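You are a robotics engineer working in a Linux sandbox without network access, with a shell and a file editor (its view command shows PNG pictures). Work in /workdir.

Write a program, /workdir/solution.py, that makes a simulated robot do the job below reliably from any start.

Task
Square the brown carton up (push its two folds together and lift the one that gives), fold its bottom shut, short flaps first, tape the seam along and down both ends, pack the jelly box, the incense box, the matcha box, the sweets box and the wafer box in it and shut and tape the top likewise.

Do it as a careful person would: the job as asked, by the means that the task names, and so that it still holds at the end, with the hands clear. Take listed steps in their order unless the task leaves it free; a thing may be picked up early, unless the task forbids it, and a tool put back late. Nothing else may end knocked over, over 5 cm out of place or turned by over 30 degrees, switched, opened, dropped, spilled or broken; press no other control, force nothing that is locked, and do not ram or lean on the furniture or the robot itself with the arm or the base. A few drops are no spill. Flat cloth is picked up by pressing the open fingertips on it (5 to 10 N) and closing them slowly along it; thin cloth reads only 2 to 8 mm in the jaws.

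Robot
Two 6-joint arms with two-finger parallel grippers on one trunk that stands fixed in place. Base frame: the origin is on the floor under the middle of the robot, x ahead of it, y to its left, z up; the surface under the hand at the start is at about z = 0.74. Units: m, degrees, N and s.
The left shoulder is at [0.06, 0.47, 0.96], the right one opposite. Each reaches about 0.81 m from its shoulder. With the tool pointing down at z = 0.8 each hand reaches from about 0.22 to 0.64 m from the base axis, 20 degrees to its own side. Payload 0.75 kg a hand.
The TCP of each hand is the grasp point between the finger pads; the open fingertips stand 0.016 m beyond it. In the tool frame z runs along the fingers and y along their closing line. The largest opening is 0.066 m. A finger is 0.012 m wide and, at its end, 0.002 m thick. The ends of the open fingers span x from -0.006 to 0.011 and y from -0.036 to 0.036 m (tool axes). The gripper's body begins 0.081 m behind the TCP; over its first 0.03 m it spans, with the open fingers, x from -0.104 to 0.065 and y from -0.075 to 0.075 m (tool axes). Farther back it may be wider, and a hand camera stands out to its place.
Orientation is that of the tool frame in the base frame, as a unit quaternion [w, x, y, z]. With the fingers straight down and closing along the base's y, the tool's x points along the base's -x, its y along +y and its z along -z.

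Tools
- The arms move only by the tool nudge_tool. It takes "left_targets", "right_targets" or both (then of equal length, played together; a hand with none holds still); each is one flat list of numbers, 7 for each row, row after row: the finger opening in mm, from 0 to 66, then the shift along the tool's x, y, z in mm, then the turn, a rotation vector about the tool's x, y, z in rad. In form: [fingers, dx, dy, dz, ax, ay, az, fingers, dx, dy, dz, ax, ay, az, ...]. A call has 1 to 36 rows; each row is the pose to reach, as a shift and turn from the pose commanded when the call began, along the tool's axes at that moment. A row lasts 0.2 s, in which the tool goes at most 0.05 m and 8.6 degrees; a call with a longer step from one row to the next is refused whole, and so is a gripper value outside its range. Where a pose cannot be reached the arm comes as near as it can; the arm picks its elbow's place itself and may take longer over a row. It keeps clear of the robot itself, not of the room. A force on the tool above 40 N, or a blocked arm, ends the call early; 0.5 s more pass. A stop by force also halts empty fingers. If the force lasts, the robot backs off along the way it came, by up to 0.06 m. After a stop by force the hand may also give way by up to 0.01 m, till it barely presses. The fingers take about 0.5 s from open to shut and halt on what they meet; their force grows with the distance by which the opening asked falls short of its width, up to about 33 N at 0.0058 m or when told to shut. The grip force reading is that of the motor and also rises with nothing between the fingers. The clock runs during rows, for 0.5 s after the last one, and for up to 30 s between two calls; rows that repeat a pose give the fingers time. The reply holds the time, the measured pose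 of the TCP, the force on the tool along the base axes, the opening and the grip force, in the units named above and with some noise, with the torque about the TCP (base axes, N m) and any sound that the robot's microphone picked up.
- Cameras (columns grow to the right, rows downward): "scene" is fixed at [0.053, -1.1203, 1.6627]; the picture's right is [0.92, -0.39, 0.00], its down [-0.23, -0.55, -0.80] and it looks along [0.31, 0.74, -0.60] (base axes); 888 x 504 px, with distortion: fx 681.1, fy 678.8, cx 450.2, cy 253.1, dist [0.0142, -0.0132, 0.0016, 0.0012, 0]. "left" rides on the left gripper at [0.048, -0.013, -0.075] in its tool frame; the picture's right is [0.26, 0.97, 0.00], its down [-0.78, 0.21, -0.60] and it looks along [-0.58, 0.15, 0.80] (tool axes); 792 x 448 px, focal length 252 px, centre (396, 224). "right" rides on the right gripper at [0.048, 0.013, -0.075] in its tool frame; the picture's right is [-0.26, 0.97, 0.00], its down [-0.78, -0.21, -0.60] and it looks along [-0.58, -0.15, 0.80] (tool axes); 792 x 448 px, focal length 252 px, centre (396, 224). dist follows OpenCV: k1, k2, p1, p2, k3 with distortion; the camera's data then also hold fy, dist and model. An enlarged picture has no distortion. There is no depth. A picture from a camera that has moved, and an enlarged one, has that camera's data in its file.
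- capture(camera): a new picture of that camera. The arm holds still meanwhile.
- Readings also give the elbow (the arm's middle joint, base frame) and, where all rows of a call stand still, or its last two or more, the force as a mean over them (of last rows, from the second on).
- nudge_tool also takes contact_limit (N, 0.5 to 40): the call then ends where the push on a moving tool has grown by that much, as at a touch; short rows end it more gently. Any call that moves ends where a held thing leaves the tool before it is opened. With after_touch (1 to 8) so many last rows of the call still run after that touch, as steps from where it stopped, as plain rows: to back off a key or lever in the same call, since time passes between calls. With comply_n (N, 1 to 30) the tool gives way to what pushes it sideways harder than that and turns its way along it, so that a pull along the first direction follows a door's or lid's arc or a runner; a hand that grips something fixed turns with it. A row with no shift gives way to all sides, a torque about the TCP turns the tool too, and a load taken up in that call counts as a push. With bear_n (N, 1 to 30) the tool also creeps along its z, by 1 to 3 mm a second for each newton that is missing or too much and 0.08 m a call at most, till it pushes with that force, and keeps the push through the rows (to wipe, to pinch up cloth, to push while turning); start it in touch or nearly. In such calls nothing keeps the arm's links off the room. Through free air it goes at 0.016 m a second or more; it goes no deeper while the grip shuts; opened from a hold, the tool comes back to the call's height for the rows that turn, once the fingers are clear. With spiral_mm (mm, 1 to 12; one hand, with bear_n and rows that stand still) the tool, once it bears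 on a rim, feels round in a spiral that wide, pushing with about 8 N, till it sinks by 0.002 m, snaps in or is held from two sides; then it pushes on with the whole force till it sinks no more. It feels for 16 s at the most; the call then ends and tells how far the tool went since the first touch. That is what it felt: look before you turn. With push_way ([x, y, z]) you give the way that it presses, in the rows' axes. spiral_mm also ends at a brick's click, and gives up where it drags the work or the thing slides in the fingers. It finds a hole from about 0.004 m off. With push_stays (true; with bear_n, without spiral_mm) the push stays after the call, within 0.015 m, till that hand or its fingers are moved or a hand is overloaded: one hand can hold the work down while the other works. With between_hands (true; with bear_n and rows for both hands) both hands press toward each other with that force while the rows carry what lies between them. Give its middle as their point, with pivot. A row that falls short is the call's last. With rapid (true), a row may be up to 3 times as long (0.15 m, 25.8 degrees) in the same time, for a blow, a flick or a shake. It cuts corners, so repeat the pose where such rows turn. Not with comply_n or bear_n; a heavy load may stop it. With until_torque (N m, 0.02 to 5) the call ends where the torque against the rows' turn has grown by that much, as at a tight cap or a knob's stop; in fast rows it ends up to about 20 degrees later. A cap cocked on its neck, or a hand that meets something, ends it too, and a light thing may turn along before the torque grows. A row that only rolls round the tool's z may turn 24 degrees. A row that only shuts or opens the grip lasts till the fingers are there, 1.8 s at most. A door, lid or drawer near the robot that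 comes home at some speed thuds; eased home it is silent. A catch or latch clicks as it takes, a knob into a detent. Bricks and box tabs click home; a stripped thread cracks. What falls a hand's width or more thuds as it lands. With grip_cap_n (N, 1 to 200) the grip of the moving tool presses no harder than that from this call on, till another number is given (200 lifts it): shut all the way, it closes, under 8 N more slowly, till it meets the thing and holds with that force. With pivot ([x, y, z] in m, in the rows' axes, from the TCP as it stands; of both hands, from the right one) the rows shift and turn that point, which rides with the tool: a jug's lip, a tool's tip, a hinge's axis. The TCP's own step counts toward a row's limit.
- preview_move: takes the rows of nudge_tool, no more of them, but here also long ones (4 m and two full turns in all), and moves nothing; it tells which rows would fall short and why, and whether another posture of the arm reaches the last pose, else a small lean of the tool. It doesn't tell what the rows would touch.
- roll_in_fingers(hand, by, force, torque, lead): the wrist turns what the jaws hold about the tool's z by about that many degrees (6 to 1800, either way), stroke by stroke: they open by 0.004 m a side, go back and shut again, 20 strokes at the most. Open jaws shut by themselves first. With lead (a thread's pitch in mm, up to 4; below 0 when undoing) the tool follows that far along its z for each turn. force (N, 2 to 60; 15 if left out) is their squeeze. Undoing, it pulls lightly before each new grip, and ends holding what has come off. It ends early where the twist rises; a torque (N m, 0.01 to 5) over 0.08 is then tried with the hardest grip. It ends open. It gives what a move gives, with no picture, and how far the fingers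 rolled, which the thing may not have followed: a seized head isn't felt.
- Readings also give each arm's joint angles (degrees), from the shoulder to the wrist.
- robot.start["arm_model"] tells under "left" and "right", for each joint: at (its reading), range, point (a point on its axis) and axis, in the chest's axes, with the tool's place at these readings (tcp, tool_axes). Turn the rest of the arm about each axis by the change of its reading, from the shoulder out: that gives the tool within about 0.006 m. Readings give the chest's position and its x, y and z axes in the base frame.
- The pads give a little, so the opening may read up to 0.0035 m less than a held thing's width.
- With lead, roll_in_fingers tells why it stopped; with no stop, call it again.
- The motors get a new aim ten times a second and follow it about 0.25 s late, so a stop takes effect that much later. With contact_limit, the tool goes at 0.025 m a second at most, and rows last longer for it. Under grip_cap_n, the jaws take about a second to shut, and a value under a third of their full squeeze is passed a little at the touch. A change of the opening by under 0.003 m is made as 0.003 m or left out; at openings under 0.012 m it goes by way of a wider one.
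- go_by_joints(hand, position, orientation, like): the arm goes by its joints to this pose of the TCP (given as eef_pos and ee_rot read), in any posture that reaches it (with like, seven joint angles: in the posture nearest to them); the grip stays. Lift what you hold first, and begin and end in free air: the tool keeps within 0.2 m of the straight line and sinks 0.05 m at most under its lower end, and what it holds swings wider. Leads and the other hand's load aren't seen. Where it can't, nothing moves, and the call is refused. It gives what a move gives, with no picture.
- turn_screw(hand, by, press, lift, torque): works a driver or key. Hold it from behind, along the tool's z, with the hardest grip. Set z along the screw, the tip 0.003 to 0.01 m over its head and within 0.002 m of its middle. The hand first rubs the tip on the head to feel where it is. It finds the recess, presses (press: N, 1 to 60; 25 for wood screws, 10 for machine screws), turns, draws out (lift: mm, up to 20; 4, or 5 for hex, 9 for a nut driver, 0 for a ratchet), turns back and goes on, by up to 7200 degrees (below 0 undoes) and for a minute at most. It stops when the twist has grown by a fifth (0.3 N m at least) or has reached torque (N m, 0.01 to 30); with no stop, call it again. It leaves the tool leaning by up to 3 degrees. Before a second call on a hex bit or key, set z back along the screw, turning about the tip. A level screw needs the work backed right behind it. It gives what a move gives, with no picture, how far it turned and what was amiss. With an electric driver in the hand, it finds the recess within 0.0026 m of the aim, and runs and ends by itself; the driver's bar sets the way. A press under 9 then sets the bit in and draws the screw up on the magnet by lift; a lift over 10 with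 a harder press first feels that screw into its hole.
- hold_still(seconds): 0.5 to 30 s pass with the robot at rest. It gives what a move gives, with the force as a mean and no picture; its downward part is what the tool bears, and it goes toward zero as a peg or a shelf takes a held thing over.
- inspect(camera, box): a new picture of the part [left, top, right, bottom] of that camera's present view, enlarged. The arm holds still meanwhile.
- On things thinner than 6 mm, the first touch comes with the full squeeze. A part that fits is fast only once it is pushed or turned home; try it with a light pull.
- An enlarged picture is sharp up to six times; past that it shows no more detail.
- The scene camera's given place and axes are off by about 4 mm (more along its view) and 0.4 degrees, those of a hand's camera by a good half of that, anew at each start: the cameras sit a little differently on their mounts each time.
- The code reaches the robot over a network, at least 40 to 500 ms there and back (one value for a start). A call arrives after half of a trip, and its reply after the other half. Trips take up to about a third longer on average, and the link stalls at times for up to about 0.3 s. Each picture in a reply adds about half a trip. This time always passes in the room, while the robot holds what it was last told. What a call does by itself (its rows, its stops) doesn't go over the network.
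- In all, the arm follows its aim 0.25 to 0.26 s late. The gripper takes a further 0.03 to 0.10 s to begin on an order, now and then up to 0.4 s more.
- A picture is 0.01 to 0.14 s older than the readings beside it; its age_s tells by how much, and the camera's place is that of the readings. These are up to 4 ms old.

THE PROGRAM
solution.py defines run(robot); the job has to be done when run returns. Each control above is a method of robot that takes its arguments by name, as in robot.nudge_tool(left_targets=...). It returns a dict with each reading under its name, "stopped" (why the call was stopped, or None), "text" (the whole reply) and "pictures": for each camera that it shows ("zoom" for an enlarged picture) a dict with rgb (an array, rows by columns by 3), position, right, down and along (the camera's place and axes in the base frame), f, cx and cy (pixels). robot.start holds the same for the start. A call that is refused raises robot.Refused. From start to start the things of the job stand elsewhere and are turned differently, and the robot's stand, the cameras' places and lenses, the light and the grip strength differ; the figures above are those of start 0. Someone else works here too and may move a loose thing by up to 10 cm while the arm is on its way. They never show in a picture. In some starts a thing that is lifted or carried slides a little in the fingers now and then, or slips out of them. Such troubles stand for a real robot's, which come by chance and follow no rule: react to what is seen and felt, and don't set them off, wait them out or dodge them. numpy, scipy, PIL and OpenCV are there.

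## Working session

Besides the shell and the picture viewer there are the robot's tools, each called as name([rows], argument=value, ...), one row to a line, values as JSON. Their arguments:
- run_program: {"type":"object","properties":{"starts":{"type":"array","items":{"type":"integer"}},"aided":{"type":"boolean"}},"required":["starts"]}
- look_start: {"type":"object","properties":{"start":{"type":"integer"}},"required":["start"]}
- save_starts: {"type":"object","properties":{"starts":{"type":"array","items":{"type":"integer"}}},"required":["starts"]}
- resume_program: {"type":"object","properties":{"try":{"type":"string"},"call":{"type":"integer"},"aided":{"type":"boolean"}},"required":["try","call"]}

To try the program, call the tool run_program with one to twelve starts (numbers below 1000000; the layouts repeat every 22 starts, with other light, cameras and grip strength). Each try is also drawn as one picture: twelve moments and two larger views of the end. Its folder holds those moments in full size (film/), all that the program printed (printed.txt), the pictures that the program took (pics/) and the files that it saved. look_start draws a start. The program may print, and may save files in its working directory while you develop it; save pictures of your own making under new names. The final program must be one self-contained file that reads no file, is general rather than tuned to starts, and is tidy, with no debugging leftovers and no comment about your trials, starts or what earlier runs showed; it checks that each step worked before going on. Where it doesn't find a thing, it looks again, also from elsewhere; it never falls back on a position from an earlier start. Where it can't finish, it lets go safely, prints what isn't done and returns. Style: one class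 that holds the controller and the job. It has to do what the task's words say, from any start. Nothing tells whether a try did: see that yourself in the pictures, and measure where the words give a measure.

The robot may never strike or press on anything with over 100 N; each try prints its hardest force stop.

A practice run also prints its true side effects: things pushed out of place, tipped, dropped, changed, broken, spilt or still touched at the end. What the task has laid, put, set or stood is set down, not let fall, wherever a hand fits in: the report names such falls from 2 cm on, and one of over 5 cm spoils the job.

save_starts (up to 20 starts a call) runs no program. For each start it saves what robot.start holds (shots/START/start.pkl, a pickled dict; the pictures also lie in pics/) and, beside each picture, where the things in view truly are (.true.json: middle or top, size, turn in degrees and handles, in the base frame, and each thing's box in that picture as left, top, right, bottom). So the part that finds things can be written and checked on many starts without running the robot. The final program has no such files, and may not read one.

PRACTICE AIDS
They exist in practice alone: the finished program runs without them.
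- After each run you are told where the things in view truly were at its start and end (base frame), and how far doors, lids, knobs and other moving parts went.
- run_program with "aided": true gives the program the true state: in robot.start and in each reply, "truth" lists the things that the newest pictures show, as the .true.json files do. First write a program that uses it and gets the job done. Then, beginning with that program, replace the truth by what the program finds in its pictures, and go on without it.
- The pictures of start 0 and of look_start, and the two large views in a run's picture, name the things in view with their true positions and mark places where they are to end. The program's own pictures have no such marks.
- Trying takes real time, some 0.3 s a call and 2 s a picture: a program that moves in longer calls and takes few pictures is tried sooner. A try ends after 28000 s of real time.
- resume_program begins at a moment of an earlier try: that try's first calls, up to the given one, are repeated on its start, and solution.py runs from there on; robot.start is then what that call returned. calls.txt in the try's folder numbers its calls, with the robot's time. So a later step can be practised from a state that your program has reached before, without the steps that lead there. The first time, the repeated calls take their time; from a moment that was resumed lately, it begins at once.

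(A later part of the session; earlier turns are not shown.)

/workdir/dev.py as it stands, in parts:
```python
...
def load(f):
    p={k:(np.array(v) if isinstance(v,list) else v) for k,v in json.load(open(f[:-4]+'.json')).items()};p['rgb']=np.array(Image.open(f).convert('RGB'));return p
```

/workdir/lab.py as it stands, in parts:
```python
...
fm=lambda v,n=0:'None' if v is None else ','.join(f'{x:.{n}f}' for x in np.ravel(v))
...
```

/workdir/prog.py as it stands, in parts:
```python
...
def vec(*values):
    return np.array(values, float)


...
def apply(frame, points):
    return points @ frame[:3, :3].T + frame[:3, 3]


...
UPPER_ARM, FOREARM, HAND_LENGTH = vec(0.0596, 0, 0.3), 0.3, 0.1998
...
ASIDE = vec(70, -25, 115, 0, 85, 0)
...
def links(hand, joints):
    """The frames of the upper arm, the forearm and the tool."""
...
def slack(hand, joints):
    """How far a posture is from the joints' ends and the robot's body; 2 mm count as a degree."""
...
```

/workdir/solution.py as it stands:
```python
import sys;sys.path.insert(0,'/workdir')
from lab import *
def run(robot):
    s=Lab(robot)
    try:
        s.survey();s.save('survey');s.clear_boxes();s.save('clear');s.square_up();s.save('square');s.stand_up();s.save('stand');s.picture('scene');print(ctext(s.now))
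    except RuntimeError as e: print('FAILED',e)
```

```bash
cd /workdir && cat flipw.py tp.py pk.py; cat dev2.py
```

```text
from reach import *
def S(s,m,yaw,t,press,cam,roll=0):
    "cam=+1: camera up at the start"
    u=Rz(yaw)[:,0];up=-Z if abs(roll)>179 else Z;o=s*u
    G=Rax(u,roll)@frame(-up*cosd(t)-o*sind(t),x=cam*(Z*sind(t)-o*cosd(t)*(up@Z)))
    return m+o*(0.1135-press+0.005*cosd(t))-G[:,2]*0.016-G[:,0]*0.003,G,66
def flipway(s,m,yaw,m1,t0,cam,sg,t1=60,pr=0.01):
    K=np.linspace(0,1,6)
    return [S(s,m,yaw,t0,-0.03,cam)]+[S(s,m+(m1-m)*k+0.02*Z*(k>0),yaw+(-90-yaw)*k,t0,pr,cam) for k in K]+[S(s,m1+0.07*Z,-90,90,pr,cam,sg*r) for r in range(0,181,30)]+[S(s,A(*m1[:2],z),-90,t1,pr,cam,sg*180) for z in(0.85,0.806)]
if __name__=='__main__':
  m=A(.408,-.134,.8515);m1=A(.37,-.01,.8515)
  for h,s in(('left',-1),('right',1)):
    for cam in(1,-1):
        for sg in(1,-1):
            print(h,cam,sg,end=': ')
            for t0 in(35,45,55,70,80):
                w=flipway(s,m,-40,m1,t0,cam,sg);a=score(h,[x[:2] for x in w[:8]],0.01,4);b=score(h,[x[:2] for x in w],0.01,4);print(t0,f'{a[0]:.0f}{a[2]}/{b[0]:.0f}{b[2]}',end=' | ')
            print()
def C(s,m,yaw,press,t=55,dl=0):
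    Q=Rz(yaw);ph=45+dl;o=Q@A(s*cosd(ph),-s*sind(ph),0);G=frame(-Z*cosd(t)-o*sind(t),x=o*cosd(t)-Z*sind(t))
    return m+Q@A(s*(.1135-.033*sind(ph)),-s*(.0785-.033*cosd(ph)),0)-o*(press-0.005*cosd(t))-G[:,2]*0.016-G[:,0]*0.003,G,66
HS=(('left',-1),('right',1))
def yawof(R): return np.degrees(np.arctan2(R[1,0],R[0,0]))
def enter(d,way,up=0.1):
    for h in way:
        sc=score(h,way[h],.01,4);print(h,f'{sc[0]:.0f}',sc[2],end='; ');d.op[h]=way[h][0][2];d.jump(h,way[h][0][0]+up*Z,way[h][0][1],near=sc[1])
def mv(d,way,a,b,tag=None,**k):
    d.move(**{h:way[h][a:b] for h in way},**k)
    if tag: return cshow(d,tag)
def cage(d,m,yaw,m1,y1,t=55):
    way=cageway(m,yaw,m1,y1,t)
    enter(d,way);mv(d,way,0,1);mv(d,way,1,2,v=0.05);mv(d,way,2,7,v=0.06,w=15);mv(d,way,7,8,v=0.08);d.both(0.1*Z,0.1*Z);return cshow(d,'caged')
def cageway(m,yaw,m1,y1,t=55):
    return {h:[C(s,m,yaw,-0.055,t,dl)]+[C(s,m+(m1-m)*k,yaw+(y1-yaw)*k,0.004,t,dl) for k in np.linspace(0,1,6)]+[C(s,m1,y1,-0.055,t,dl)] for h,s,dl in(('left',-1,-20),('right',1,-10))}
def rollway(g,yaw,sg,hi=A(0.37,-0.05,0.955),e=A(0.37,0,0.829)):
    return {h:[S(s,g,yaw,79,-0.02,1),S(s,g,yaw,79,0.01,1),S(s,g+0.04*Z,yaw,85,0.01,1)]+[S(s,hi,-90,90,0.01,1,sg*r) for r in range(0,181,30)]+[S(s,e+z*Z,-90,82,p,1,sg*180) for z,p in((0.04,0.01),(0,0.01),(0,-0.02))] for h,s in HS}
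def tip(m,o,half,hz,a,G,r=0.055): return m+o*half+hz*Z+r*(Z*cosd(a)+o*sind(a))-0.008*(o*cosd(a)-Z*sind(a))-G[:,2]*0.014,G,0
def splayS(m,u): return {h:[tip(m,s*u,0.11,0.0465,a,frame(-Z*cosd(10)-s*u*sind(10),x=-s*u)) for a in(-18,0,25,50,70,40,10)] for h,s in HS}
def splayL(m,u,k=1,cam=-1): return {h:[tip(m,-k*s*np.cross(Z,u),0.075,0.0505,a,frame(-Z*cosd(35)-s*u*sind(35),x=cam*s*u)) for a in(-18,0,25,50,70,40,10)] for h,s in HS}
def chk(tag,way,up=0.08): print(tag,[(h,*[(f'{x[0]:.0f}',x[2]) for x in [score(h,[(way[h][0][0]+up*Z,way[h][0][1])]+way[h],.01,4)]]) for h in way])
from dev2 import *
class TP:
    def __init__(s,d,top,u):
        s.d=d;s.top=top;s.u=u;s.H=A(-.012,-.001,-.030);gx=A(sind(39),0,cosd(39));gy=A(0,-1,0);s.G=np.stack([gx,gy,np.cross(gx,gy)],1)
    def T(s,du,dz,beta):
        R=gunR(-s.u,beta)@s.G.T;return (s.top+s.u*du/1000+Z*(dz+5)/1000-R@(s.H+s.G@ROLLER),R)
    def sh(s,t):
        d=s.d;p,R=d.true('right');x=gunrel(d);c,Q,w=cstate(d);tp=c+Q@A(0,0,.07675)+0.054*Z
        if not x: print(t,'unseen');return
        r=Q.T@(p+R@(x[0]+x[1]@ROLLER)-tp);g=Q.T@R@x[1][:,0]
        print(t,fm(A(r[0],r[2],-r[1])*1000),f'b={np.degrees(np.arctan2(g[1],g[0])):.0f}','F',fm(d.F('right')),'C',fm((tp-s.top)*1000))
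    def go(s,*L,v=0.03):
        for P in L: s.d.move(right=[s.T(*P)],v=v,w=12);s.sh(P)
from flipw import *
def grasp(c,az,t,H,off=0,deep=0.016):
    "tool leaning by t, pointing to azimuth az, camera on the lower side; tips deep below the top"
    a=Rz(az)[:,0];G=frame(a*sind(t)-Z*cosd(t),x=-a);return A(c[0],c[1],c[2]+H/2-deep)+a*off-G[:,2]*0.012-G[:,0]*0.003,G
def pick(d,h,b,az,t,off=0):
    p,G=grasp(b['centre'],az,t,b['size'][2],off);o=min(66,b['size'][1]*1000+18);d.op[h]=o
    d.jmove(h,p+0.09*Z,G,near=score(h,[(p+0.09*Z,G),(p,G)])[1]);d.move(**{h:[(p+0.03*Z,),(p,)]},v=0.1);d.grip(h,0,grip_cap_n=8);print('held',b['name'],d.r[h+'_opening'],end=' ');return p-A(b['centre']),G
def plan(m,u,du,H,t=8,dn=0.008,z=0.7475):
    n=np.cross(Z,u);return grasp(m*A(1,1,0)+u*du+n*dn+Z*(z+H/2+0.003),yawof(np.stack([n]*3,1)),t,H)
def pushway(m,u,s):
    n=np.cross(Z,u);G=frame(s*u*sind(20)+n*0.1-Z*cosd(20),x=-n);P=lambda a,z:(m*A(1,1,0)+s*u*a+n*0.012+Z*z-G[:,2]*0.016,G,0)
    return [P(-0.012,0.81),P(-0.012,0.762),P(0.059,0.762),P(0.02,0.77),P(0,0.84)]
if __name__=='__main__':
    m=A(.369,-.005,.7925);u=Rz(-95)[:,0]
    for du in(.035,-.035): chk('put',{'left':[plan(m,u,du,.036)]},0.14)
    for s in(1,-1): chk('push',{'left':pushway(m,u,s)},0.0)
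    chk('matcha',{'left':[grasp((.625,.04,.759),-70,50,.038,-.02)]},.09);chk('wafer',{'left':[grasp((.618,.15,.758),10,45,.036,-.02)]},.09)
from dev import *
import pickle
CAL={8:{'left':([-0.2,-0.4,-0.1,0.4,-1.3,-0.1],[-0.1,0.5,0.2],[-6,0,-1]),'right':([0.6,0.2,-0.3,-3.3,0.4,-0.6],[-0.4,0,0.6],[1.6,3.7,1.5])}}
def grav(h,q):
    p,R,e,w=fk(h,q,True);r=lambda x:(x-SH[h])@Rz(SG[h]*q[0])[:,0]
    c=w+R@A(-0.01,0,0.08)
    return 9.81*(0.8*r(e)/2+0.8*(r(e)+r(w))/2+0.9*r(c))
class D2(Dev):
    def __init__(s,robot,layout=8,state=None):
        super().__init__(robot)
        s.cal=CAL.get(layout,{h:([0]*6,[0]*3,[0]*3) for h in HANDS})
        s.goal={};s.qd={};s.sg={};s.bias={h:np.zeros(6) for h in HANDS};s.x={}
        if state:
            st=pickle.load(open(state if state.startswith('/') else __import__('glob').glob(f'/workdir/runs/{state.split(":")[0]}_*/st_{state.split(":")[1]}.pkl')[0],'rb'))
            s.cmd,s.goal,s.qd,s.sg,s.op,s.bias,s.x,s.scene=st;s.robot.n+=s.x.get('n',0);return
        for h in HANDS:
            s.qd[h]=s.q(h);s.sg[h]=np.zeros(6);s.sync(h)
    def save(s,name):
        s.x['n']=s.robot.n;pickle.dump((s.cmd,s.goal,s.qd,s.sg,s.op,s.bias,s.x,s.scene),open(f'st_{name}.pkl','wb'));print('saved',name,'call',s.robot.n)
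    def ff(s,h,q,sg):
        k=SG[h];R1=Rz(k*q[0]);R2=R1@Ry(q[1]);R3=R2@Ry(q[2]);R4=R3@Rz(k*q[3]);R5=R4@Ry(q[4]);R6=R5@Rz(k*q[5])
        t=lambda ax,v:np.cross(v,-Z)@ax
        hand=R6[:,2]-0.17*R6[:,0];y=R1[:,1]
        sag=A(0,t(y,0.2*hand+0.65*R3[:,2]+0.95*R2@unit([.0596,0,.3])),t(y,0.1*hand+0.38*R3[:,2]),t(k*R3[:,2],0.43*hand),t(R4[:,1],0.22*hand),t(k*R5[:,2],0.3*hand))
        return q-sag+sg*A(0.13,0.8,0.38,0.12,0.18,0.2)+s.bias[h]
    def sync(s,h,q=None):
        q=s.q(h) if q is None else q
        s.sg[h]=np.sign(q-s.q(h));s.bias[h]*=0;qc=s.ff(h,q,s.sg[h]);s.joints(h,*fk(h,qc),like=qc);s.qd[h]=q;s.goal[h]=s.tfk(h,q)
    def jump(s,h,p,R,near=None):
        q=s.tik(h,p,R,s.qd[h] if near is None else near);assert q is not None,'unreachable';s.sync(h,q)
    def tfk(s,h,q):
        o,b,t=s.cal[h];p,R=fk(h,q+o);B=Rot.from_rotvec(np.radians(b)).as_matrix()
        return SH[h]+B@(p-SH[h])+A(t)/1000,B@R
    def tik(s,h,p,R,near=None):
        o,b,t=s.cal[h];B=Rot.from_rotvec(np.radians(b)).as_matrix()
        q=ik(h,SH[h]+B.T@(A(p)-A(t)/1000-SH[h]),B.T@R,near)
        return None if q is None else q-o
    def true(s,h): return s.tfk(h,ik(h,*s.pose(h),s.q(h)) if abs(s.q(h)[4])>5 and ik(h,*s.pose(h),s.q(h)) is not None else s.q(h))
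    def P(s,h): return s.goal[h][0]
    def R(s,h): return s.goal[h][1]
    def move(s,left=None,right=None,v=0.15,w=35,hold=0,ff=True,**kw):
        ways={}
        for h,way in (('left',left),('right',right)):
            if way is None: continue
            p0,R0=s.goal[h];o=s.op[h];ways[h]=[]
            for x in way:
                p1=p0 if x[0] is None else A(x[0]);R1=R0 if len(x)<2 or x[1] is None else x[1]
                if len(x)>2 and x[2] is not None: o=x[2]
                ways[h].append((p0,R0,p1,R1,o,max(1,np.linalg.norm(p1-p0)/(v*0.2),np.degrees(np.linalg.norm(rv(R0.T@R1)))/(w*0.2))));p0,R0=p1,R1
        N=[int(np.ceil(max(ways[h][k][5] for h in ways)-1e-6)) for k in range(len(next(iter(ways.values()))))]
        seq={h:[] for h in ways}
        for h in ways:
            q=s.qd[h];sg=s.sg[h]
            for (p0,R0,p1,R1,o,_),n in zip(ways[h],N):
                d=rv(R0.T@R1)
                for k in range(1,n+1):
                    g=(p0+(p1-p0)*k/n,R0@Rot.from_rotvec(d*k/n).as_matrix());q1=s.tik(h,*g,q)
                    assert q1 is not None and np.abs(q1-q).max()<75,f'unreachable {h} {g[0]} {q} {q1} {ik_all(h,*g)}'
                    if ff: sg=np.clip(sg+(q1-q)/0.15,-1,1)
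                    q=q1;seq[h].append((*fk(h,s.ff(h,q,sg)),o,g,q,sg))
            seq[h]+=[seq[h][-1]]*hold
        return s.play(seq,**kw)
    def jmove(s,h,p,R,near=None,step=5,**kw):
        q0=s.qd[h];q1=s.tik(h,p,R,q0 if near is None else near);assert q1 is not None,'unreachable'
        n=int(np.abs(q1-q0).max()/step)+1;sg=s.sg[h];seq=[]
        for k in range(1,n+1):
            q=q0+(q1-q0)*k/n;sg=np.clip(sg+(q1-q0)/n/0.15,-1,1);seq.append((*fk(h,s.ff(h,q,sg)),s.op[h],s.tfk(h,q),q,sg))
        return s.play({h:seq},**kw)
    def play(s,seq,**kw):
        out={h:[] for h in seq};prev={h:s.cmd[h] for h in seq}
        for k in range(len(next(iter(seq.values())))):
            n=int(max(max(np.linalg.norm(seq[h][k][0]-prev[h][0])/0.049,np.degrees(np.linalg.norm(rv(prev[h][1].T@seq[h][k][1])))/8.4) for h in seq))+1
            for h in seq:
                p0,R0=prev[h];p1,R1=seq[h][k][:2];d=rv(R0.T@R1)
                out[h]+=[(p0+(p1-p0)*j/n,R0@Rot.from_rotvec(d*j/n).as_matrix(),*seq[h][k][2:]) for j in range(1,n+1)];prev[h]=(p1,R1)
        for k in range(0,len(next(iter(out.values()))),36):
            args={}
            for h in out:
                p0,R0=s.cmd[h];fl=[]
                for p,R,o,*_ in out[h][k:k+36]: fl+=[float(o),*map(float,R0.T@(p-p0)*1000),*map(float,rv(R0.T@R))]
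                args[h+'_targets']=fl
            r=s.take(s.robot.nudge_tool(**args,**kw))
            for h in out:
                p,R,s.op[h],s.goal[h],s.qd[h],s.sg[h]=out[h][k:k+36][-1];s.cmd[h]=(p,R)
                if r['stopped']: s.cmd[h]=s.pose(h);s.goal[h]=s.true(h);s.qd[h]=s.q(h)
            if r['stopped']: return False
        return True
    def rel(s,h,d,**kw): return s.go(h,s.P(h)+A(d),**kw)
    def both(s,dl,dr,**kw): return s.move(left=[(s.P('left')+A(dl),)],right=[(s.P('right')+A(dr),)],**kw)
    def fix(s,*hs):
        seq={}
        for h in hs:
            q=ik(h,*s.pose(h),s.q(h));e=s.qd[h]-q;m=np.abs(e)>A(.08,.1,.1,.3,.2,.4)
            same=m&(np.sign(e)==np.sign(s.sg[h]));s.bias[h]=s.bias[h]+same*e
            sg=np.where(m,np.sign(e),s.sg[h]);seq[h]=[(*fk(h,s.ff(h,s.qd[h],sg)),s.op[h],s.goal[h],s.qd[h],sg)]*2
        s.play(seq)
    def show(s,tag='',hs=HANDS,q=False):
        for h in hs:
            p,R=s.true(h);print(f"{tag} {h[0]} p={fm(p*1000)} e={fm((p-s.P(h))*1000)} r={fm(np.degrees(rv(R@s.R(h).T)))} F={fm(s.F(h))} o={s.r[h+'_opening']*1000:.0f}"+(f" q={fm(s.q(h))}" if q else ''))
def tipz(R,o=66):
    "depth of the lowest fingertip point below the TCP"
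    return max(-(R@A(x,y*(o/2000+0.003),0.016))[2] for x in(-.006,.008) for y in(-1,1))
ROLLER=A(0.235,-0.034,0)
def gunR(s,beta):
    x=-s*cosd(beta)-Z*sind(beta);y=-s*sind(beta)+Z*cosd(beta);return np.stack([x,y,np.cross(x,y)],1)
def gun(d,tag=''):
    g=d.Tnow.get('red tape gun')
    if not g: print(tag,'gun unseen');return
    p,R=d.true('right');H=A(g['handles'][0]);c=A(g['centre'])
    print(tag,'gun H',fm(R.T@(H-p)*1000),'c',fm(R.T@(c-p)*1000),g['yaw'],g['tilt'],'M',d.r['right_moment'],'gf',d.r['right_grip_force'],[n for n in d.Tnow if n.split()[-1] not in('box','flap','wall','gun','inside','carton')])
def gunrel(d,h='right'):
    "gun frame in the tool frame, from the truth"
    g=d.Tnow.get('red tape gun')
    if not g: return None
    p,R=d.true(h);H=R.T@(A(g['handles'][0])-p);c=R.T@(A(g['centre'])-p);v=c-H
    sy=np.sign(v[1]);th=np.degrees(np.arctan2(v[0],v[2]));a=np.degrees(np.arcsin(abs(v[1])/np.linalg.norm(v)))-10
    gx=A(sind(th),0,cosd(th));gy=A(0,sy,0);G=np.stack([gx,gy,np.cross(gx,gy)],1)@Rz(a)
    return H,G,th,a
def gshow(d,tag=''):
    x=gunrel(d);p,R=d.true('right')
    if x is None: print(tag,'gun unseen');return
    H,G,th,a=x;print(tag,'roller',fm((p+R@(H+G@ROLLER))*1000),f'th={th:.0f} a={a:.1f} H',fm(H*1000),'e',fm((p-d.P('right'))*1000),'F',fm(d.F('right')),[(n,d.Tnow[n]) for n in d.Tnow if n.split()[-1] not in('box','flap','wall','gun','inside','carton')])
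TH=0.0035
def cparts(w,fl={}):
    "centres of the carton's parts in the root frame (origin front wall centre; x to right wall, y to top, z inward)"
    e=A(cosd(w),0,sind(w));c0=A(-.11,0,TH/2);c1=A(.11,0,TH/2);c2=c1+.15*e;c3=c0+.15*e;out={}
    for n,a,b,hh in(('front',c0,c1,.0505),('right',c1,c2,.0465),('back',c2,c3,.0505),('left',c3,c0,.0465)):
        t=unit(b-a);inn=np.cross(t,A(0,1,0));m=(a+b)/2-inn*TH/2;out[n+' wall' if n!='front' else 'brown carton']=m
        for e_,sg in(('top',1),('bottom',-1)):
            k=f'{n} {e_} flap';f=fl.get(k,0);out[k]=m+A(0,sg*hh,0)+.0382*(A(0,sg,0)*cosd(f)+inn*sind(f))
    return out
def cstate(d):
    "root position, root axes and wall angle from the truth"
    N=d.Tnow;w=next((t['now'] if n!='back wall' else 180-t['now'] for n,t in N.items() if n.endswith('wall')),None)
    if w is None: w=d.x.get('w',90)
    d.x['w']=w
    P=cparts(w,{n:t['now'] for n,t in N.items() if 'flap' in n});ks=[k for k in P if k in N]
    X=A([P[k] for k in ks]);Y=A([N[k]['centre'] for k in ks]);R=Rot.align_vectors(Y-Y.mean(0),X-X.mean(0))[0].as_matrix()
    return Y.mean(0)-R@X.mean(0),R,w
def cshow(d,tag=''):
    c,R,w=cstate(d);m=c+R@A(.075*cosd(w),0,.075*sind(w)+TH/2)
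    print(tag,'mid',fm(m*1000),'u',fm(R[:,0],2),'v',fm(R[:,1],2),f'w={w:.0f}',' '.join(f"{''.join(x[0] for x in n.split()[:2])}={t['now']:.0f}" for n,t in sorted(d.Tnow.items()) if 'flap' in n and abs(t['now'])>1.5),[n for n in d.Tnow if n.split()[-1] not in('box','flap','wall','gun','inside','carton')] or '')
    return c,R,w,m
def touch_pose(c,inward,close,tilt,cam,press=0):
    "open fingertips on a wall at c; close = closing axis; tool tilted by tilt towards 'cam' side (cam = tool x at zero tilt)"
    z=inward*cosd(tilt)+cam*sind(tilt);x=cam*cosd(tilt)-inward*sind(tilt);R=np.stack([x,np.cross(z,x),z],1)
    return c+inward*(press-0.008*abs(sind(tilt)))-R@A(0.002,0,0.016),R
def dense(way,ds=0.02,da=8):
    out=[way[0][:2]]
    for a,b in zip(way,way[1:]):
        d=rv(a[1].T@b[1]);n=int(max(np.linalg.norm(b[0]-a[0])/ds,np.degrees(np.linalg.norm(d))/da))+1
        out+=[(a[0]+(b[0]-a[0])*k/n,a[1]@Rot.from_rotvec(d*k/n).as_matrix()) for k in range(1,n+1)]
    return out
def margin(h,way):
    "best (margin in degrees, first joints) over the wrist branches for following this path"
    P=dense(way);best=(-99,None)
    for q0 in ik_all(h,*P[0]):
        q=q0;mg=min((q-LO).min(),(HI-q).min())
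        for p,R in P[1:]:
            S=ik_all(h,p,R)
            if not S: mg=-90;break
            q1=min(S,key=lambda x:np.abs(x-q).max())
            if np.abs(q1-q).max()>45: mg=-50;break
            q=q1;mg=min(mg,(q-LO).min(),(HI-q).min(),q[2]-15)
        if mg>best[0]: best=(mg,q0)
    return best
FLIP=Rz(180)
```

```bash
cd /workdir && for r in 042 043 049 050 054 055 060 063; do echo "=== $r"; cat runs/${r}_*/solution.py; done
```

```text
=== 042
import sys;sys.path.insert(0,'/workdir')
from dev2 import *
def run(robot):
    d=D2(robot,state='031:stand');d.wait()
    c,R,w,m=cshow(d);u,v,n=R.T;top=m+0.0465*Z
    def tip(s,r,a,t):
        o=s*u;hinge=m+o*0.11+0.0465*Z;e=Z*cosd(a)-o*sind(a);nn=o*cosd(a)+Z*sind(a)
        G=frame(-Z*cosd(t)-o*sind(t),x=o);return hinge+e*r+nn*0.009-G[:,2]*0.014,G
    T=lambda s,a:tip(s,.05 if a<=90 else .05-(a-90)*0.00015,a,45 if a<=90 else 45-(a-90)*0.16)
    mv=lambda L,**k:d.move(left=[T(-1,a) for a in L],right=[T(1,a) for a in L],**k)
    mv((0,30,60,90,115,138),v=0.07);d.wait(5);cshow(d,'bent');d.show();mv((115,90,60,30),v=0.1);c,R,w,m=cshow(d,' rest');u,v,n=R.T;top=m+0.0465*Z
    d.both(-0.06*u+0.05*Z,0.03*u+0.03*Z)
    G=frame(-Z,x=-n);cen=top+n*0.035
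    W=lambda z,o:(cen+Z*(z/1000+0.016),G,o)
    def tip(s,a,du,r=.058,t=32,azd=-60):
        o=s*n;hinge=m+o*0.075+0.0505*Z+u*du;e=Z*cosd(a)-o*sind(a);nn=o*cosd(a)+Z*sind(a);az=Rz(azd)@o
        G=frame(-Z*cosd(t)-az*sind(t),x=az);return hinge+e*r+nn*0.008-G[:,2]*0.014,G,0
    L=lambda a:tip(-1,a,-0.06)
    d.jmove('left',L(-20)[0]+0.04*Z,L(0)[1],near=margin('left',[L(-20),L(90)])[1]);d.go('left',*L(-20))
    p=W(50,48)[0];d.jmove('right',p+u*0.14+0.01*Z,G,near=margin('right',[W(50,0),W(0,0)])[1]);d.go('right',p,G,50)
    z=11;d.move(right=[W(z,50)],v=0.05);d.save('in');o=66;d.grip('right',o)
    for k in range(14):
        now=d.r['right_opening']*1000;tz=(d.true('right')[0]-top)[2]*1000-16
        E=np.arange(-20,21,.5);e=E[np.argmin(np.abs(220-152*cosd(E)-now-0.77*(3.5+76*sind(E)-tz)))]
        cshow(d,f'z={z} tz={tz:.0f} o={o} now={now:.1f} e={e}')
        if e<=-3: break
        while o-now>4: o-=3
        z-=5 if e>8 else 3;d.move(right=[W(z,o)],v=0.03)
    d.save('wedge')
    for a in(30,65,105):
        d.move(left=[L(a)],v=0.05);cshow(d,a);d.show()
    d.zoom('fold',top,0.2);d.save('fold')
=== 043
import sys;sys.path.insert(0,'/workdir')
from dev2 import *
def run(robot):
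    d=D2(robot,state='042:fold');d.wait()
    c,R,w,m=cshow(d);u,v,n=R.T;top=m+0.0465*Z
    def tip(s,a,du,r=.058,t=32,azd=-60):
        o=s*n;hinge=m+o*0.075+0.0505*Z+u*du;e=Z*cosd(a)-o*sind(a);nn=o*cosd(a)+Z*sind(a);az=Rz(azd)@o
        G=frame(-Z*cosd(t)-az*sind(t),x=az);return hinge+e*r+nn*0.008-G[:,2]*0.014,G,0
    d.grip('right',30);d.rel('right',0.06*Z+0.005*n);cshow(d,'out');d.go('right',d.P('right')+0.19*u+0.02*Z,None,0);d.show()
    F=lambda a:tip(1,a,0.03)
    d.jmove('right',F(-25)[0]+0.14*u+0.01*n,F(0)[1],near=margin('right',[F(-25),F(90)])[1]);d.go('right',*F(-25));cshow(d)
    for a in(30,65,105):
        d.move(right=[F(a)],v=0.05);cshow(d,a);d.show()
    d.wait(5);d.zoom('both',top,0.2);d.save('both')
    d.both(0.06*Z-0.02*n,0.06*Z+0.02*n,v=0.05);cshow(d,'rest');d.wait(10);cshow(d,'rest');d.save('rest');d.zoom('rest',top,0.2)
=== 049
import sys;sys.path.insert(0,'/workdir')
from dev2 import *
def run(robot):
    d=D2(robot,state='043:rest');d.wait()
    c,R,w,m=cshow(d);u,v,n=R.T;yaw=np.degrees(np.arctan2(u[1],u[0]))
    d.both(-0.13*u+0.01*Z,0.17*u+0.01*Z)
    def S(s,m,yaw,press):
        u=Rz(yaw)[:,0];t=50 if s>0 else 70;G=frame(-Z*cosd(t)-s*u*sind(t),x=s*u);return m+s*u*(0.1135-press+0.003)-G[:,2]*0.016+0.0*Z,G,66
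    m1=A(0.38,-0.15,m[2]);y1=-38;K=np.linspace(0,1,8)
    way={h:[S(s,m,yaw,-0.03)]+[S(s,m+(m1-m)*k,yaw+(y1-yaw)*k,0.008) for k in K]+[S(s,m1,y1,-0.03)] for h,s in(('left',-1),('right',1))}
    for h in way:
        mg,q=margin(h,way[h]);print(mg,q);d.op[h]=66;d.jmove(h,way[h][0][0]+0.05*Z,way[h][0][1],near=q)
    d.move(left=way['left'][:2],right=way['right'][:2],v=0.04);d.move(left=way['left'][2:],right=way['right'][2:],v=0.06,w=15)
    c,R,w,m=cshow(d);u,v,n=R.T;top=m+0.054*Z;d.both(0.14*Z,0.04*Z+A(-0.02,-0.1,0));d.save('turned')
    G=frame(-Z*cosd(35)+u*sind(35),x=-u);tp=lambda z:top-0.05*u+z*Z-G[:,2]*0.014
    d.jmove("left",tp(0.07),G,near=margin("left",[(tp(0.06),G),(tp(0),G)])[1]);d.go('left',tp(-0.012),v=0.05);cshow(d)
    d.jmove('right',A(0.42,-0.5,0.98),DOWN,near=A(0,0,90,0,80,0))
    H,Gg=A(0.3962,-0.5576,0.769),Rz(5);Rr=Gg@frame([cosd(44),0,-sind(44)],[0,-1,0]);p=H+Gg@A(0.035,0,-0.004)
    d.jump('right',p+0.13*Z,Rr);d.move(right=[(p+0.04*Z,),(p,)],hold=1,v=0.1,grip_cap_n=200);d.grip('right',0);d.wait(1)
    d.rel('right',0.08*Z,v=0.06);d.rel('right',0.14*Z);d.pic('up','right');d.wait(1);gshow(d,'up')
    H,G,th,a=gunrel(d);G=G@Rz(-a);s=-u
    def T(p,beta):
        R=gunR(s,beta)@G.T;return (p-R@(H+G@ROLLER),R)
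    p0=top+u*(0.1135+0.012)-0.06*Z
    way=[T(p0+0.05*u,85),T(p0,85),T(p0+0.075*Z,80),T(p0+0.075*Z-0.25*u,40)];mg,q=margin('right',way);print(mg,q)
    d.jmove('right',*T(p0+0.05*u+0.08*Z,75),near=q,step=4);d.move(right=[T(p0+0.02*u,85)]);d.pic('near');d.wait();gshow(d,'near');cshow(d);d.save('near')
=== 050
import sys;sys.path.insert(0,'/workdir')
from dev2 import *
def run(robot):
    d=D2(robot,state='049:near');d.wait()
    c,R,w,m=cshow(d);u,v,n=R.T;top=m+0.054*Z
    H,G,th,a=gunrel(d);G=G@Rz(-a);s=-u
    def T(du,dz,beta):
        R=gunR(s,beta)@G.T;return (top+u*du/1000+Z*(dz+5)/1000-R@(H+G@ROLLER),R)
    def sh(t):
        p,R=d.true('right');x=gunrel(d);c,Q,w=cstate(d);tp=c+Q@A(0,0,.07675)+0.054*Z
        r=Q.T@(p+R@(x[0]+x[1]@ROLLER)-tp) if x else np.zeros(3)
        print(t,fm(A(r[0],r[2],-r[1])*1000),f'a={x[3]:.1f}' if x else '','F',fm(d.F('right')),'C',fm((tp-top)*1000))
    def go(*L):
        for P in L: d.move(right=[T(*P)],v=0.03,w=12);sh(P)
    go((125,-55,85),(95,-55,85));d.zoom('press',top+0.11*u,0.1);go((95,-45,85),(97,-30,85),(100,-10,85),(108,6,85),(90,4,80),(30,4,72))
    d.zoom('first',top+0.06*u,0.12);d.save('first')
    az=A(0,1,0);GL=frame(-Z*cosd(40)-az*sind(40),x=az);pl=top+0.056*n-0.04*u-GL[:,2]*0.014
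    d.rel('left',0.04*Z);cshow(d,'free');d.move(left=[(pl+0.03*Z,GL,0),(pl-0.012*Z,)],v=0.08);cshow(d);d.show('',['left'])
    go((-40,4,58),(-105,4,42));d.save('end');go((-116,0,40),(-105,-20,40),(-98,-35,40),(-98,-60,40));d.zoom('wall2',top-0.06*u,0.15);d.pic('wall2','right');d.save('wall2');cshow(d)
=== 054
import sys;sys.path.insert(0,'/workdir')
from tp import *
def run(robot):
    d=D2(robot,state='050:end');d.wait()
    c,R,w,m=cshow(d);u,v,n=R.T;top=m+0.054*Z;t=TP(d,top,u);go=t.go
    go((-105,-4,18),(-118,-8,18),(-126,-8,18),(-124,-4,18),(-120,0,18),(-116,2,18),(-112,4,18),(-108,5,18),(-104,5,18),(-102,0,18),(-102,-10,18),(-102,-20,18),(-102,-40,18));d.save('mid')
    go((-102,-40,36),(-102,-40,44),(-102,-40,48),(-102,-40,52),(-102,-40,56));d.zoom('cut',top-0.09*u,0.12)
    go((-150,-50,45),(-185,-40,40));d.zoom('off',top-0.09*u,0.12)
=== 055
import sys;sys.path.insert(0,'/workdir')
from tp import *
from reach import score
def run(robot):
    d=D2(robot,state='054:mid');d.wait()
    c,R,w,m=cshow(d);u,v,n=R.T;top=m+0.054*Z;t=TP(d,top-0.005*u,u)
    for P in((-102,-48,18),(-102,-48,36),(-102,-48,46),(-150,-50,45),(-150,40,45)): d.move(right=[t.T(*P)],v=0.03,w=12)
    d.rel('left',0.08*Z+A(0,0.05,0))
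    H,Gg=A(0.3962,-0.5576,0.769),Rz(5);Rr=Gg@t.G.T@Rx(0);p=H-Rr@t.H
    d.move(right=[t.T(-100,120,45)]);d.jmove('right',p+0.15*Z,Rr,step=4);d.move(right=[(p+0.03*Z,),(p+0.002*Z,)],v=0.08);d.grip('right',50);d.rel('right',0.1*Z-0.05*Rr[:,2]);d.pic('gun','right');d.wait()
    print(d.Tnow.get('red tape gun'))
    G=frame(u*sind(50)-Z*cosd(50),x=-u);d.op['left']=66;d.jmove('left',m-0.19*u+0.04*Z,G);d.pic('wall2','left');d.wait();d.save('taped')
    c,R,w,m=cshow(d);u,v,n=R.T;yaw=np.degrees(np.arctan2(u[1],u[0]))
    def S(s,m,yaw,t,press,roll=0):
        u=Rz(yaw)[:,0];Q=Rax(u,roll);up=-Z if abs(roll)>179 else Z
        G=Q@frame(-up*cosd(t)-s*u*sind(t),x=s*u*cosd(t)*(up@Z)+Z*sind(t));return m+s*u*(0.1135-press+0.003*cosd(t))-G[:,2]*0.016-G[:,0]*0.003,G,66
    m=m-0.015*Z;m1=A(0.37,-0.01,m[2]);K=np.linspace(0,1,6);T0={-1:70,1:55}
    for sg in(1,-1):
        way={h:[S(s,m,yaw,T0[s],-0.03)]+[S(s,m+(m1-m)*k+0.02*Z*(k>0),yaw+(-90-yaw)*k,T0[s],0.01) for k in K]+[S(s,m1+0.07*Z,-90,90,0.01,sg*r) for r in range(0,181,30)]+[S(s,A(0.37,-0.01,z),-90,60,0.01,sg*180) for z in(0.85,0.806)] for h,s in(('left',-1),('right',1))}
        sc={h:score(h,way[h]) for h in way};print(sg,sc)
        if min(x[0] for x in sc.values())>0: break
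    for h in way: d.op[h]=66;d.jmove(h,way[h][0][0]+0.05*Z,way[h][0][1],near=sc[h][1])
    def mv(a,b,tag,**k): d.move(left=way['left'][a:b],right=way['right'][a:b],**k);cshow(d,tag);d.show()
    mv(0,2,'grip',v=0.04);mv(2,7,'Q',v=0.06,w=15);mv(7,8,'up',v=0.05,w=20);mv(8,11,'90',w=30);d.zoom('half',m1,0.25);mv(11,14,'180',w=30);mv(14,16,'down',v=0.05,w=20)
    d.both(A(0,0.03,0.02),A(0,-0.03,0.02),v=0.05);d.both(A(0,0.03,0.1),A(0,-0.03,0.1));cshow(d);d.zoom('flipped',m1,0.25);d.save('flipped')
=== 060
import sys;sys.path.insert(0,'/workdir')
from flipw import *
def run(robot):
    d=D2(robot,state='055:taped');d.wait()
    c,R,w,m=cshow(d);d.rel('left',0.08*Z);m=m-0.015*Z
    c,R,w,m=cage(d,m,yawof(R),A(0.37,-0.08,m[2]),-90);d.save('F');way=rollway(A(m[0],m[1],0.832),yawof(R),-1)
    enter(d,way);mv(d,way,0,1);mv(d,way,1,2,'grip',v=0.04);mv(d,way,2,4,'up',v=0.06);mv(d,way,4,10,'rolled',w=35);mv(d,way,10,12,'down',v=0.06);d.show();mv(d,way,12,13,v=0.04)
    d.both(0.15*Z,0.15*Z);c,R,w,m=cshow(d,'flipped');d.save('flipped');u=R[:,0]
    way=splayS(m,u)
    enter(d,way,0.06);mv(d,way,0,1);mv(d,way,1,5,'short',v=0.05);d.wait(2);mv(d,way,5,7,v=0.08);d.both(0.07*Z-0.05*u,0.07*Z+0.05*u);c,R,w,m=cshow(d,'rest');u=R[:,0]
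    way=splayL(m,u)
    enter(d,way,0.06);mv(d,way,0,1);d.zoom('in',m,0.25);mv(d,way,1,5,'long',v=0.05);d.wait(2);mv(d,way,5,7,v=0.08);d.both(0.08*Z-0.1*u,0.08*Z+0.15*u);cshow(d,'rest');d.zoom('open',m,0.25);d.save('open')
=== 063
import sys;sys.path.insert(0,'/workdir')
from flipw import *
def run(robot):
    d=D2(robot,state='060:open');d.wait()
    def st(tag):
        c,R,w,m=cshow(d,tag);return m,R[:,0],np.cross(Z,R[:,0])
    m,u,n=st('')
    def tip(s,r,a,t):
        o=s*u;hinge=m+o*0.11+0.0465*Z;e=Z*cosd(a)-o*sind(a);nn=o*cosd(a)+Z*sind(a)
        G=frame(-Z*cosd(t)-o*sind(t),x=o);return hinge+e*r+nn*0.009-G[:,2]*0.014,G,0
    T=lambda s,a:tip(s,.05 if a<=90 else .05-(a-90)*0.00015,a,min(45,8+a*0.6) if a<=90 else 45-(a-90)*0.16)
    way={h:[(T(s,0)[0]+s*u*k,T(s,0)[1],0) for k in(0.06,0.04,0.02)]+[T(s,a) for a in(0,30,60,90,115,138,115,90,60,30)] for h,s in HS}
    d.both(A(0,.05,.03),A(0,-.05,.03));enter(d,way,0.06);mv(d,way,0,1);mv(d,way,1,9,v=0.07);d.wait(5);st('bent');d.show();mv(d,way,9,13,v=0.1);m,u,n=st('rest');top=m+0.0465*Z
    d.both(-0.06*u+0.07*Z,0.03*u+0.05*Z);d.save('bent')
    G=frame(-Z,x=-n);cen=top+n*0.035
    W=lambda z,o:(cen+Z*(z/1000+0.016),G,o)
    def tip(s,a,du,r=.058,t=32,azd=-60):
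        o=s*n;hinge=m+o*0.075+0.0505*Z+u*du;e=Z*cosd(a)-o*sind(a);nn=o*cosd(a)+Z*sind(a);az=Rz(azd)@o
        G=frame(-Z*cosd(t)-az*sind(t),x=az);return hinge+e*r+nn*0.008-G[:,2]*0.014,G,0
    L=lambda a:tip(-1,a,-0.06);p0=L(0)[0]-0.06*n-0.008*Z
    d.jmove('left',p0+0.07*Z,L(0)[1],near=margin('left',[L(-20),L(90)])[1]);d.go('left',p0)
    p=W(50,48)[0];d.jmove('right',p+u*0.14+0.01*Z,G,near=margin('right',[W(50,0),W(0,0)])[1]);d.go('right',p,G,50)
    z=11;d.move(right=[W(z,50)],v=0.05);d.save('in');o=66;d.grip('right',o)
    for k in range(14):
        now=d.r['right_opening']*1000;tz=(d.true('right')[0]-top)[2]*1000-16
        E=np.arange(-20,21,.5);e=E[np.argmin(np.abs(220-152*cosd(E)-now-0.77*(3.5+76*sind(E)-tz)))]
        print(f'z={z} tz={tz:.0f} o={o} now={now:.1f} e={e}',[t['now'] for k,t in d.Tnow.items() if 'top flap' in k and k[0] in 'lr'])
        if e<=-3: break
        while o-now>4: o-=3
        z-=5 if e>8 else 3;d.move(right=[W(z,o)],v=0.03)
    d.save('wedge');d.move(left=[L(a) for a in(0,30,65,105)],v=0.05);m,u,n=st('near');d.zoom('fold',top,0.2)
    d.grip('right',30);d.rel('right',0.06*Z+0.005*n);d.go('right',d.P('right')+0.19*u+0.02*Z,None,0)
    F=lambda a:tip(1,a,0.03);p0=F(0)[0]+0.06*n-0.008*Z
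    d.jmove('right',p0+0.14*u+0.05*Z,F(0)[1],near=margin('right',[F(-25),F(90)])[1]);d.go('right',p0);st('by');d.move(right=[F(a) for a in(0,30,65,105)],v=0.05);st('far')
    d.wait(5);d.both(0.06*Z-0.02*n,0.06*Z+0.02*n,v=0.05);st('rest');d.save('rest');d.zoom('rest',top,0.2)
```

```bash
cd /workdir && ls runs | tail -30; cat runs/025_*/solution.py; cat runs/025_*/printed.txt | head -40; echo; tail -12 runs/067_start0/printed.txt
```

```text
048_start8
049_start8
050_start8
051_start8
052_start8
053_start8
054_start8
055_start8
056_start8
057_start8
058_start8
059_start8
060_start8
061_start8
062_start8
063_start8
064_start8
065_start0
065_start10
065_start13
065_start2
065_start21
065_start7
066_start0
066_start13
066_start4
066_start5
067_start0
067_start13
067_start5
import sys;sys.path.insert(0,'/workdir')
from dev2 import *
def run(robot):
    d=D2(robot,state='021:pinned')
    c,R,w,m=cshow(d);u=R[:,0]
    d.rel('left',0.1*Z-0.05*u)
    b0=d.P('right')-0.15*(u*cosd(w)+Z*sind(w))
    arc=lambda th,k=0:(b0+0.15*(u*cosd(th)+Z*sind(th))+k*u,)
    for th,k in((100,0),(115,0),(130,0.003),(145,0.01),(155,0.015),(165,0.02)):
        d.move(right=[arc(th,k)],v=0.05);d.show(th,['right']);cshow(d)
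    d.zoom('flat',c,0.2);d.save('flat')
    d.move(right=[arc(t,0.02) for t in(150,135,120)]+[(arc(110,0.02)[0]+0.05*Z,)],v=0.08);cshow(d,'free');d.rel('right',0.1*u+0.05*Z);cshow(d);d.zoom('free',c,0.2);d.save('free')
 mid 431,-117,819 u -0.15,-0.99,-0.00 v 0.99,-0.15,0.00 w=88  
100 r p=417,-205,908 e=2,-1,5 r=0,-0,-0 F=-8,-7,3 o=66
 mid 433,-102,818 u -0.14,-0.99,0.00 v 0.99,-0.14,0.00 w=100  
115 r p=423,-168,897 e=2,-0,5 r=0,-1,-0 F=-8,-7,4 o=66
 mid 435,-83,811 u -0.14,-0.99,-0.00 v 0.99,-0.14,0.00 w=115  
130 r p=426,-139,873 e=0,-1,2 r=-0,-0,-0 F=-10,-8,3 o=66
 mid 438,-66,801 u -0.14,-0.99,-0.00 v 0.99,-0.14,-0.00 w=130  
145 r p=434,-117,862 e=6,2,20 r=1,-2,-0 F=-12,-13,18 o=66
 mid 446,-47,796 u -0.15,-0.99,0.00 v 0.99,-0.15,-0.00 w=135  
   ! stopped in row 3 (right hand): the force on the tool passed its limit at 40 N (the readings are from after the stop); the commanded pose is now the measured one
155 r p=441,-105,861 e=0,0,0 r=0,0,0 F=1,2,3 o=66
 mid 454,-34,796 u -0.16,-0.99,0.00 v 0.99,-0.16,-0.00 w=135  
   ! stopped in row 7 (right hand): the force on the tool passed its limit at 41 N (the readings are from after the stop); the commanded pose is now the measured one
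165 r p=448,-95,861 e=0,0,0 r=0,0,0 F=-4,-2,0 o=66
 mid 462,-21,796 u -0.16,-0.99,0.00 v 0.99,-0.16,-0.00 w=135  
saved flat call 30
free mid 454,-67,819 u -0.18,-0.98,-0.00 v 0.98,-0.18,-0.00 w=90  
 mid 454,-67,819 u -0.18,-0.98,-0.00 v 0.98,-0.18,-0.00 w=90  
saved free call 33

#91 shift_box sweets l 0/0 off 1,-1,-0 err -2,1,-0
#103 shift_box wafer l 0/0 off 1,-1,-0 err -2,2,-0
#115 shift_box incense l 0/0 off 1,-0,0 err -2,2,0
#128 shift_box matcha l 12/-0 off 0,-4,-0 err -3,2,-0
[clear call 128 t=309]
#137 see_lying 303,-148,-50,2 | root 304,-150 yaw -50.5 +n tilt 0 w 2 
#142 see_lying 366,-135,-91,2 | root 368,-137 yaw -90.8 +n tilt 0 w 2 
#147 see_lying 385,-130,-90,2 | root 387,-132 yaw -90.7 +n tilt 0 w 2 
#182 calibrate 385.7,-130.4,-90.4,2.0 | root 387,-132 yaw -90.7 +n tilt 0 w 2 
   !192 stopped in row 21 (right hand): the force on the tool passed its limit at 40 N (the readings are from after the stop); the commanded pose is now the measured one
     q 39,24,101,34,38,-73 F1,2,-1
FAILED a move was cut short: stopped in row 21 (right hand): the force on the tool passed its limit at 40 N (the readings are from after the stop); the commanded pose is now the measured one
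```

```bash
cd /workdir && cat > t.py <<'E'
from lab import *
q=vec(80,14,137,-78,65,-23)
for h,q in(('right',q),('right',ASIDE),('left',vec(62.2,28.7,51.1,0,101,62.1))):
    u,f,T=links(h,q);print(h,'wrist',apply(f,FOREARM*Z),'tcp',T[:3,3],'z',T[:3,2],slack(h,q))
E
python t.py; grep -n "body" -r runs/067_start5/printed.txt | head; python - <<'E'
import pickle,numpy as np,sys
sys.path.insert(0,'/workdir')
from lab import *
for k in range(22):
    s=pickle.load(open(f'/workdir/shots/{k}/start.pkl','rb'))
    print(k,fm(s['left_eef_pos'],2),fm(s['right_eef_pos'],2),fm(s['left_joint angles'][:1]),fm(s['right_joint angles'][:1]),end=' | ')
E
```

```text
right wrist [ 0.1079 -0.1983  0.9743] tcp [ 0.2837 -0.2212  0.8822] z [ 0.88   -0.1145 -0.461 ] 12.142130381619987
right wrist [ 0.1377 -0.2565  1.2571] tcp [ 0.1437 -0.2401  1.058 ] z [ 0.0298  0.0819 -0.9962] 35.0
left wrist [0.2893 0.0351 1.2476] tcp [0.288  0.0376 1.0479] z [-0.0065  0.0124 -0.9999] 25.0
1:   !43 right hand out of reach, approached as far as the arm can: row 28 (row 28: the arm would meet the robot's body; short by 0.014 m and 7.0 degrees)
0 0.29,0.04,1.05 0.39,-0.37,0.98 62 17 | 1 0.29,0.04,1.07 0.47,-0.37,0.97 62 14 | 2 0.28,-0.05,0.94 0.36,-0.41,1.00 67 11 | 3 0.41,0.56,0.93 0.31,-0.44,1.07 -14 8 | 4 0.35,0.00,0.99 0.43,-0.34,0.97 58 19 | 5 0.32,0.16,1.07 0.39,-0.16,0.98 51 44 | 6 0.34,0.11,1.00 0.32,-0.14,1.05 52 51 | 7 0.35,0.05,0.99 0.37,-0.37,1.07 55 18 | 8 0.32,0.15,1.03 0.33,-0.14,1.05 51 51 | 9 0.29,0.02,1.06 0.35,-0.23,1.06 63 40 | 10 0.33,0.71,1.00 0.37,-0.19,1.00 -41 42 | 11 0.29,0.05,1.05 0.40,-0.34,1.07 62 21 | 12 0.34,0.08,0.98 0.45,-0.27,0.98 54 27 | 13 0.34,0.11,1.03 0.39,-0.16,0.98 53 44 | 14 0.34,0.10,1.03 0.36,-0.21,1.03 53 41 | 15 0.35,0.04,0.99 0.43,-0.35,1.05 56 19 | 16 0.35,0.05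,0.98 0.42,-0.32,1.03 55 23 | 17 0.38,0.63,0.93 0.36,-0.35,1.07 -26 22 | 18 0.35,0.07,0.99 0.37,-0.37,1.04 54 18 | 19 0.27,0.10,1.07 0.35,-0.22,1.03 60 40 | 20 0.35,0.04,0.99 0.40,-0.32,1.07 56 24 | 21 0.37,0.65,0.97 0.46,-0.28,0.99 -30 25 | 
```

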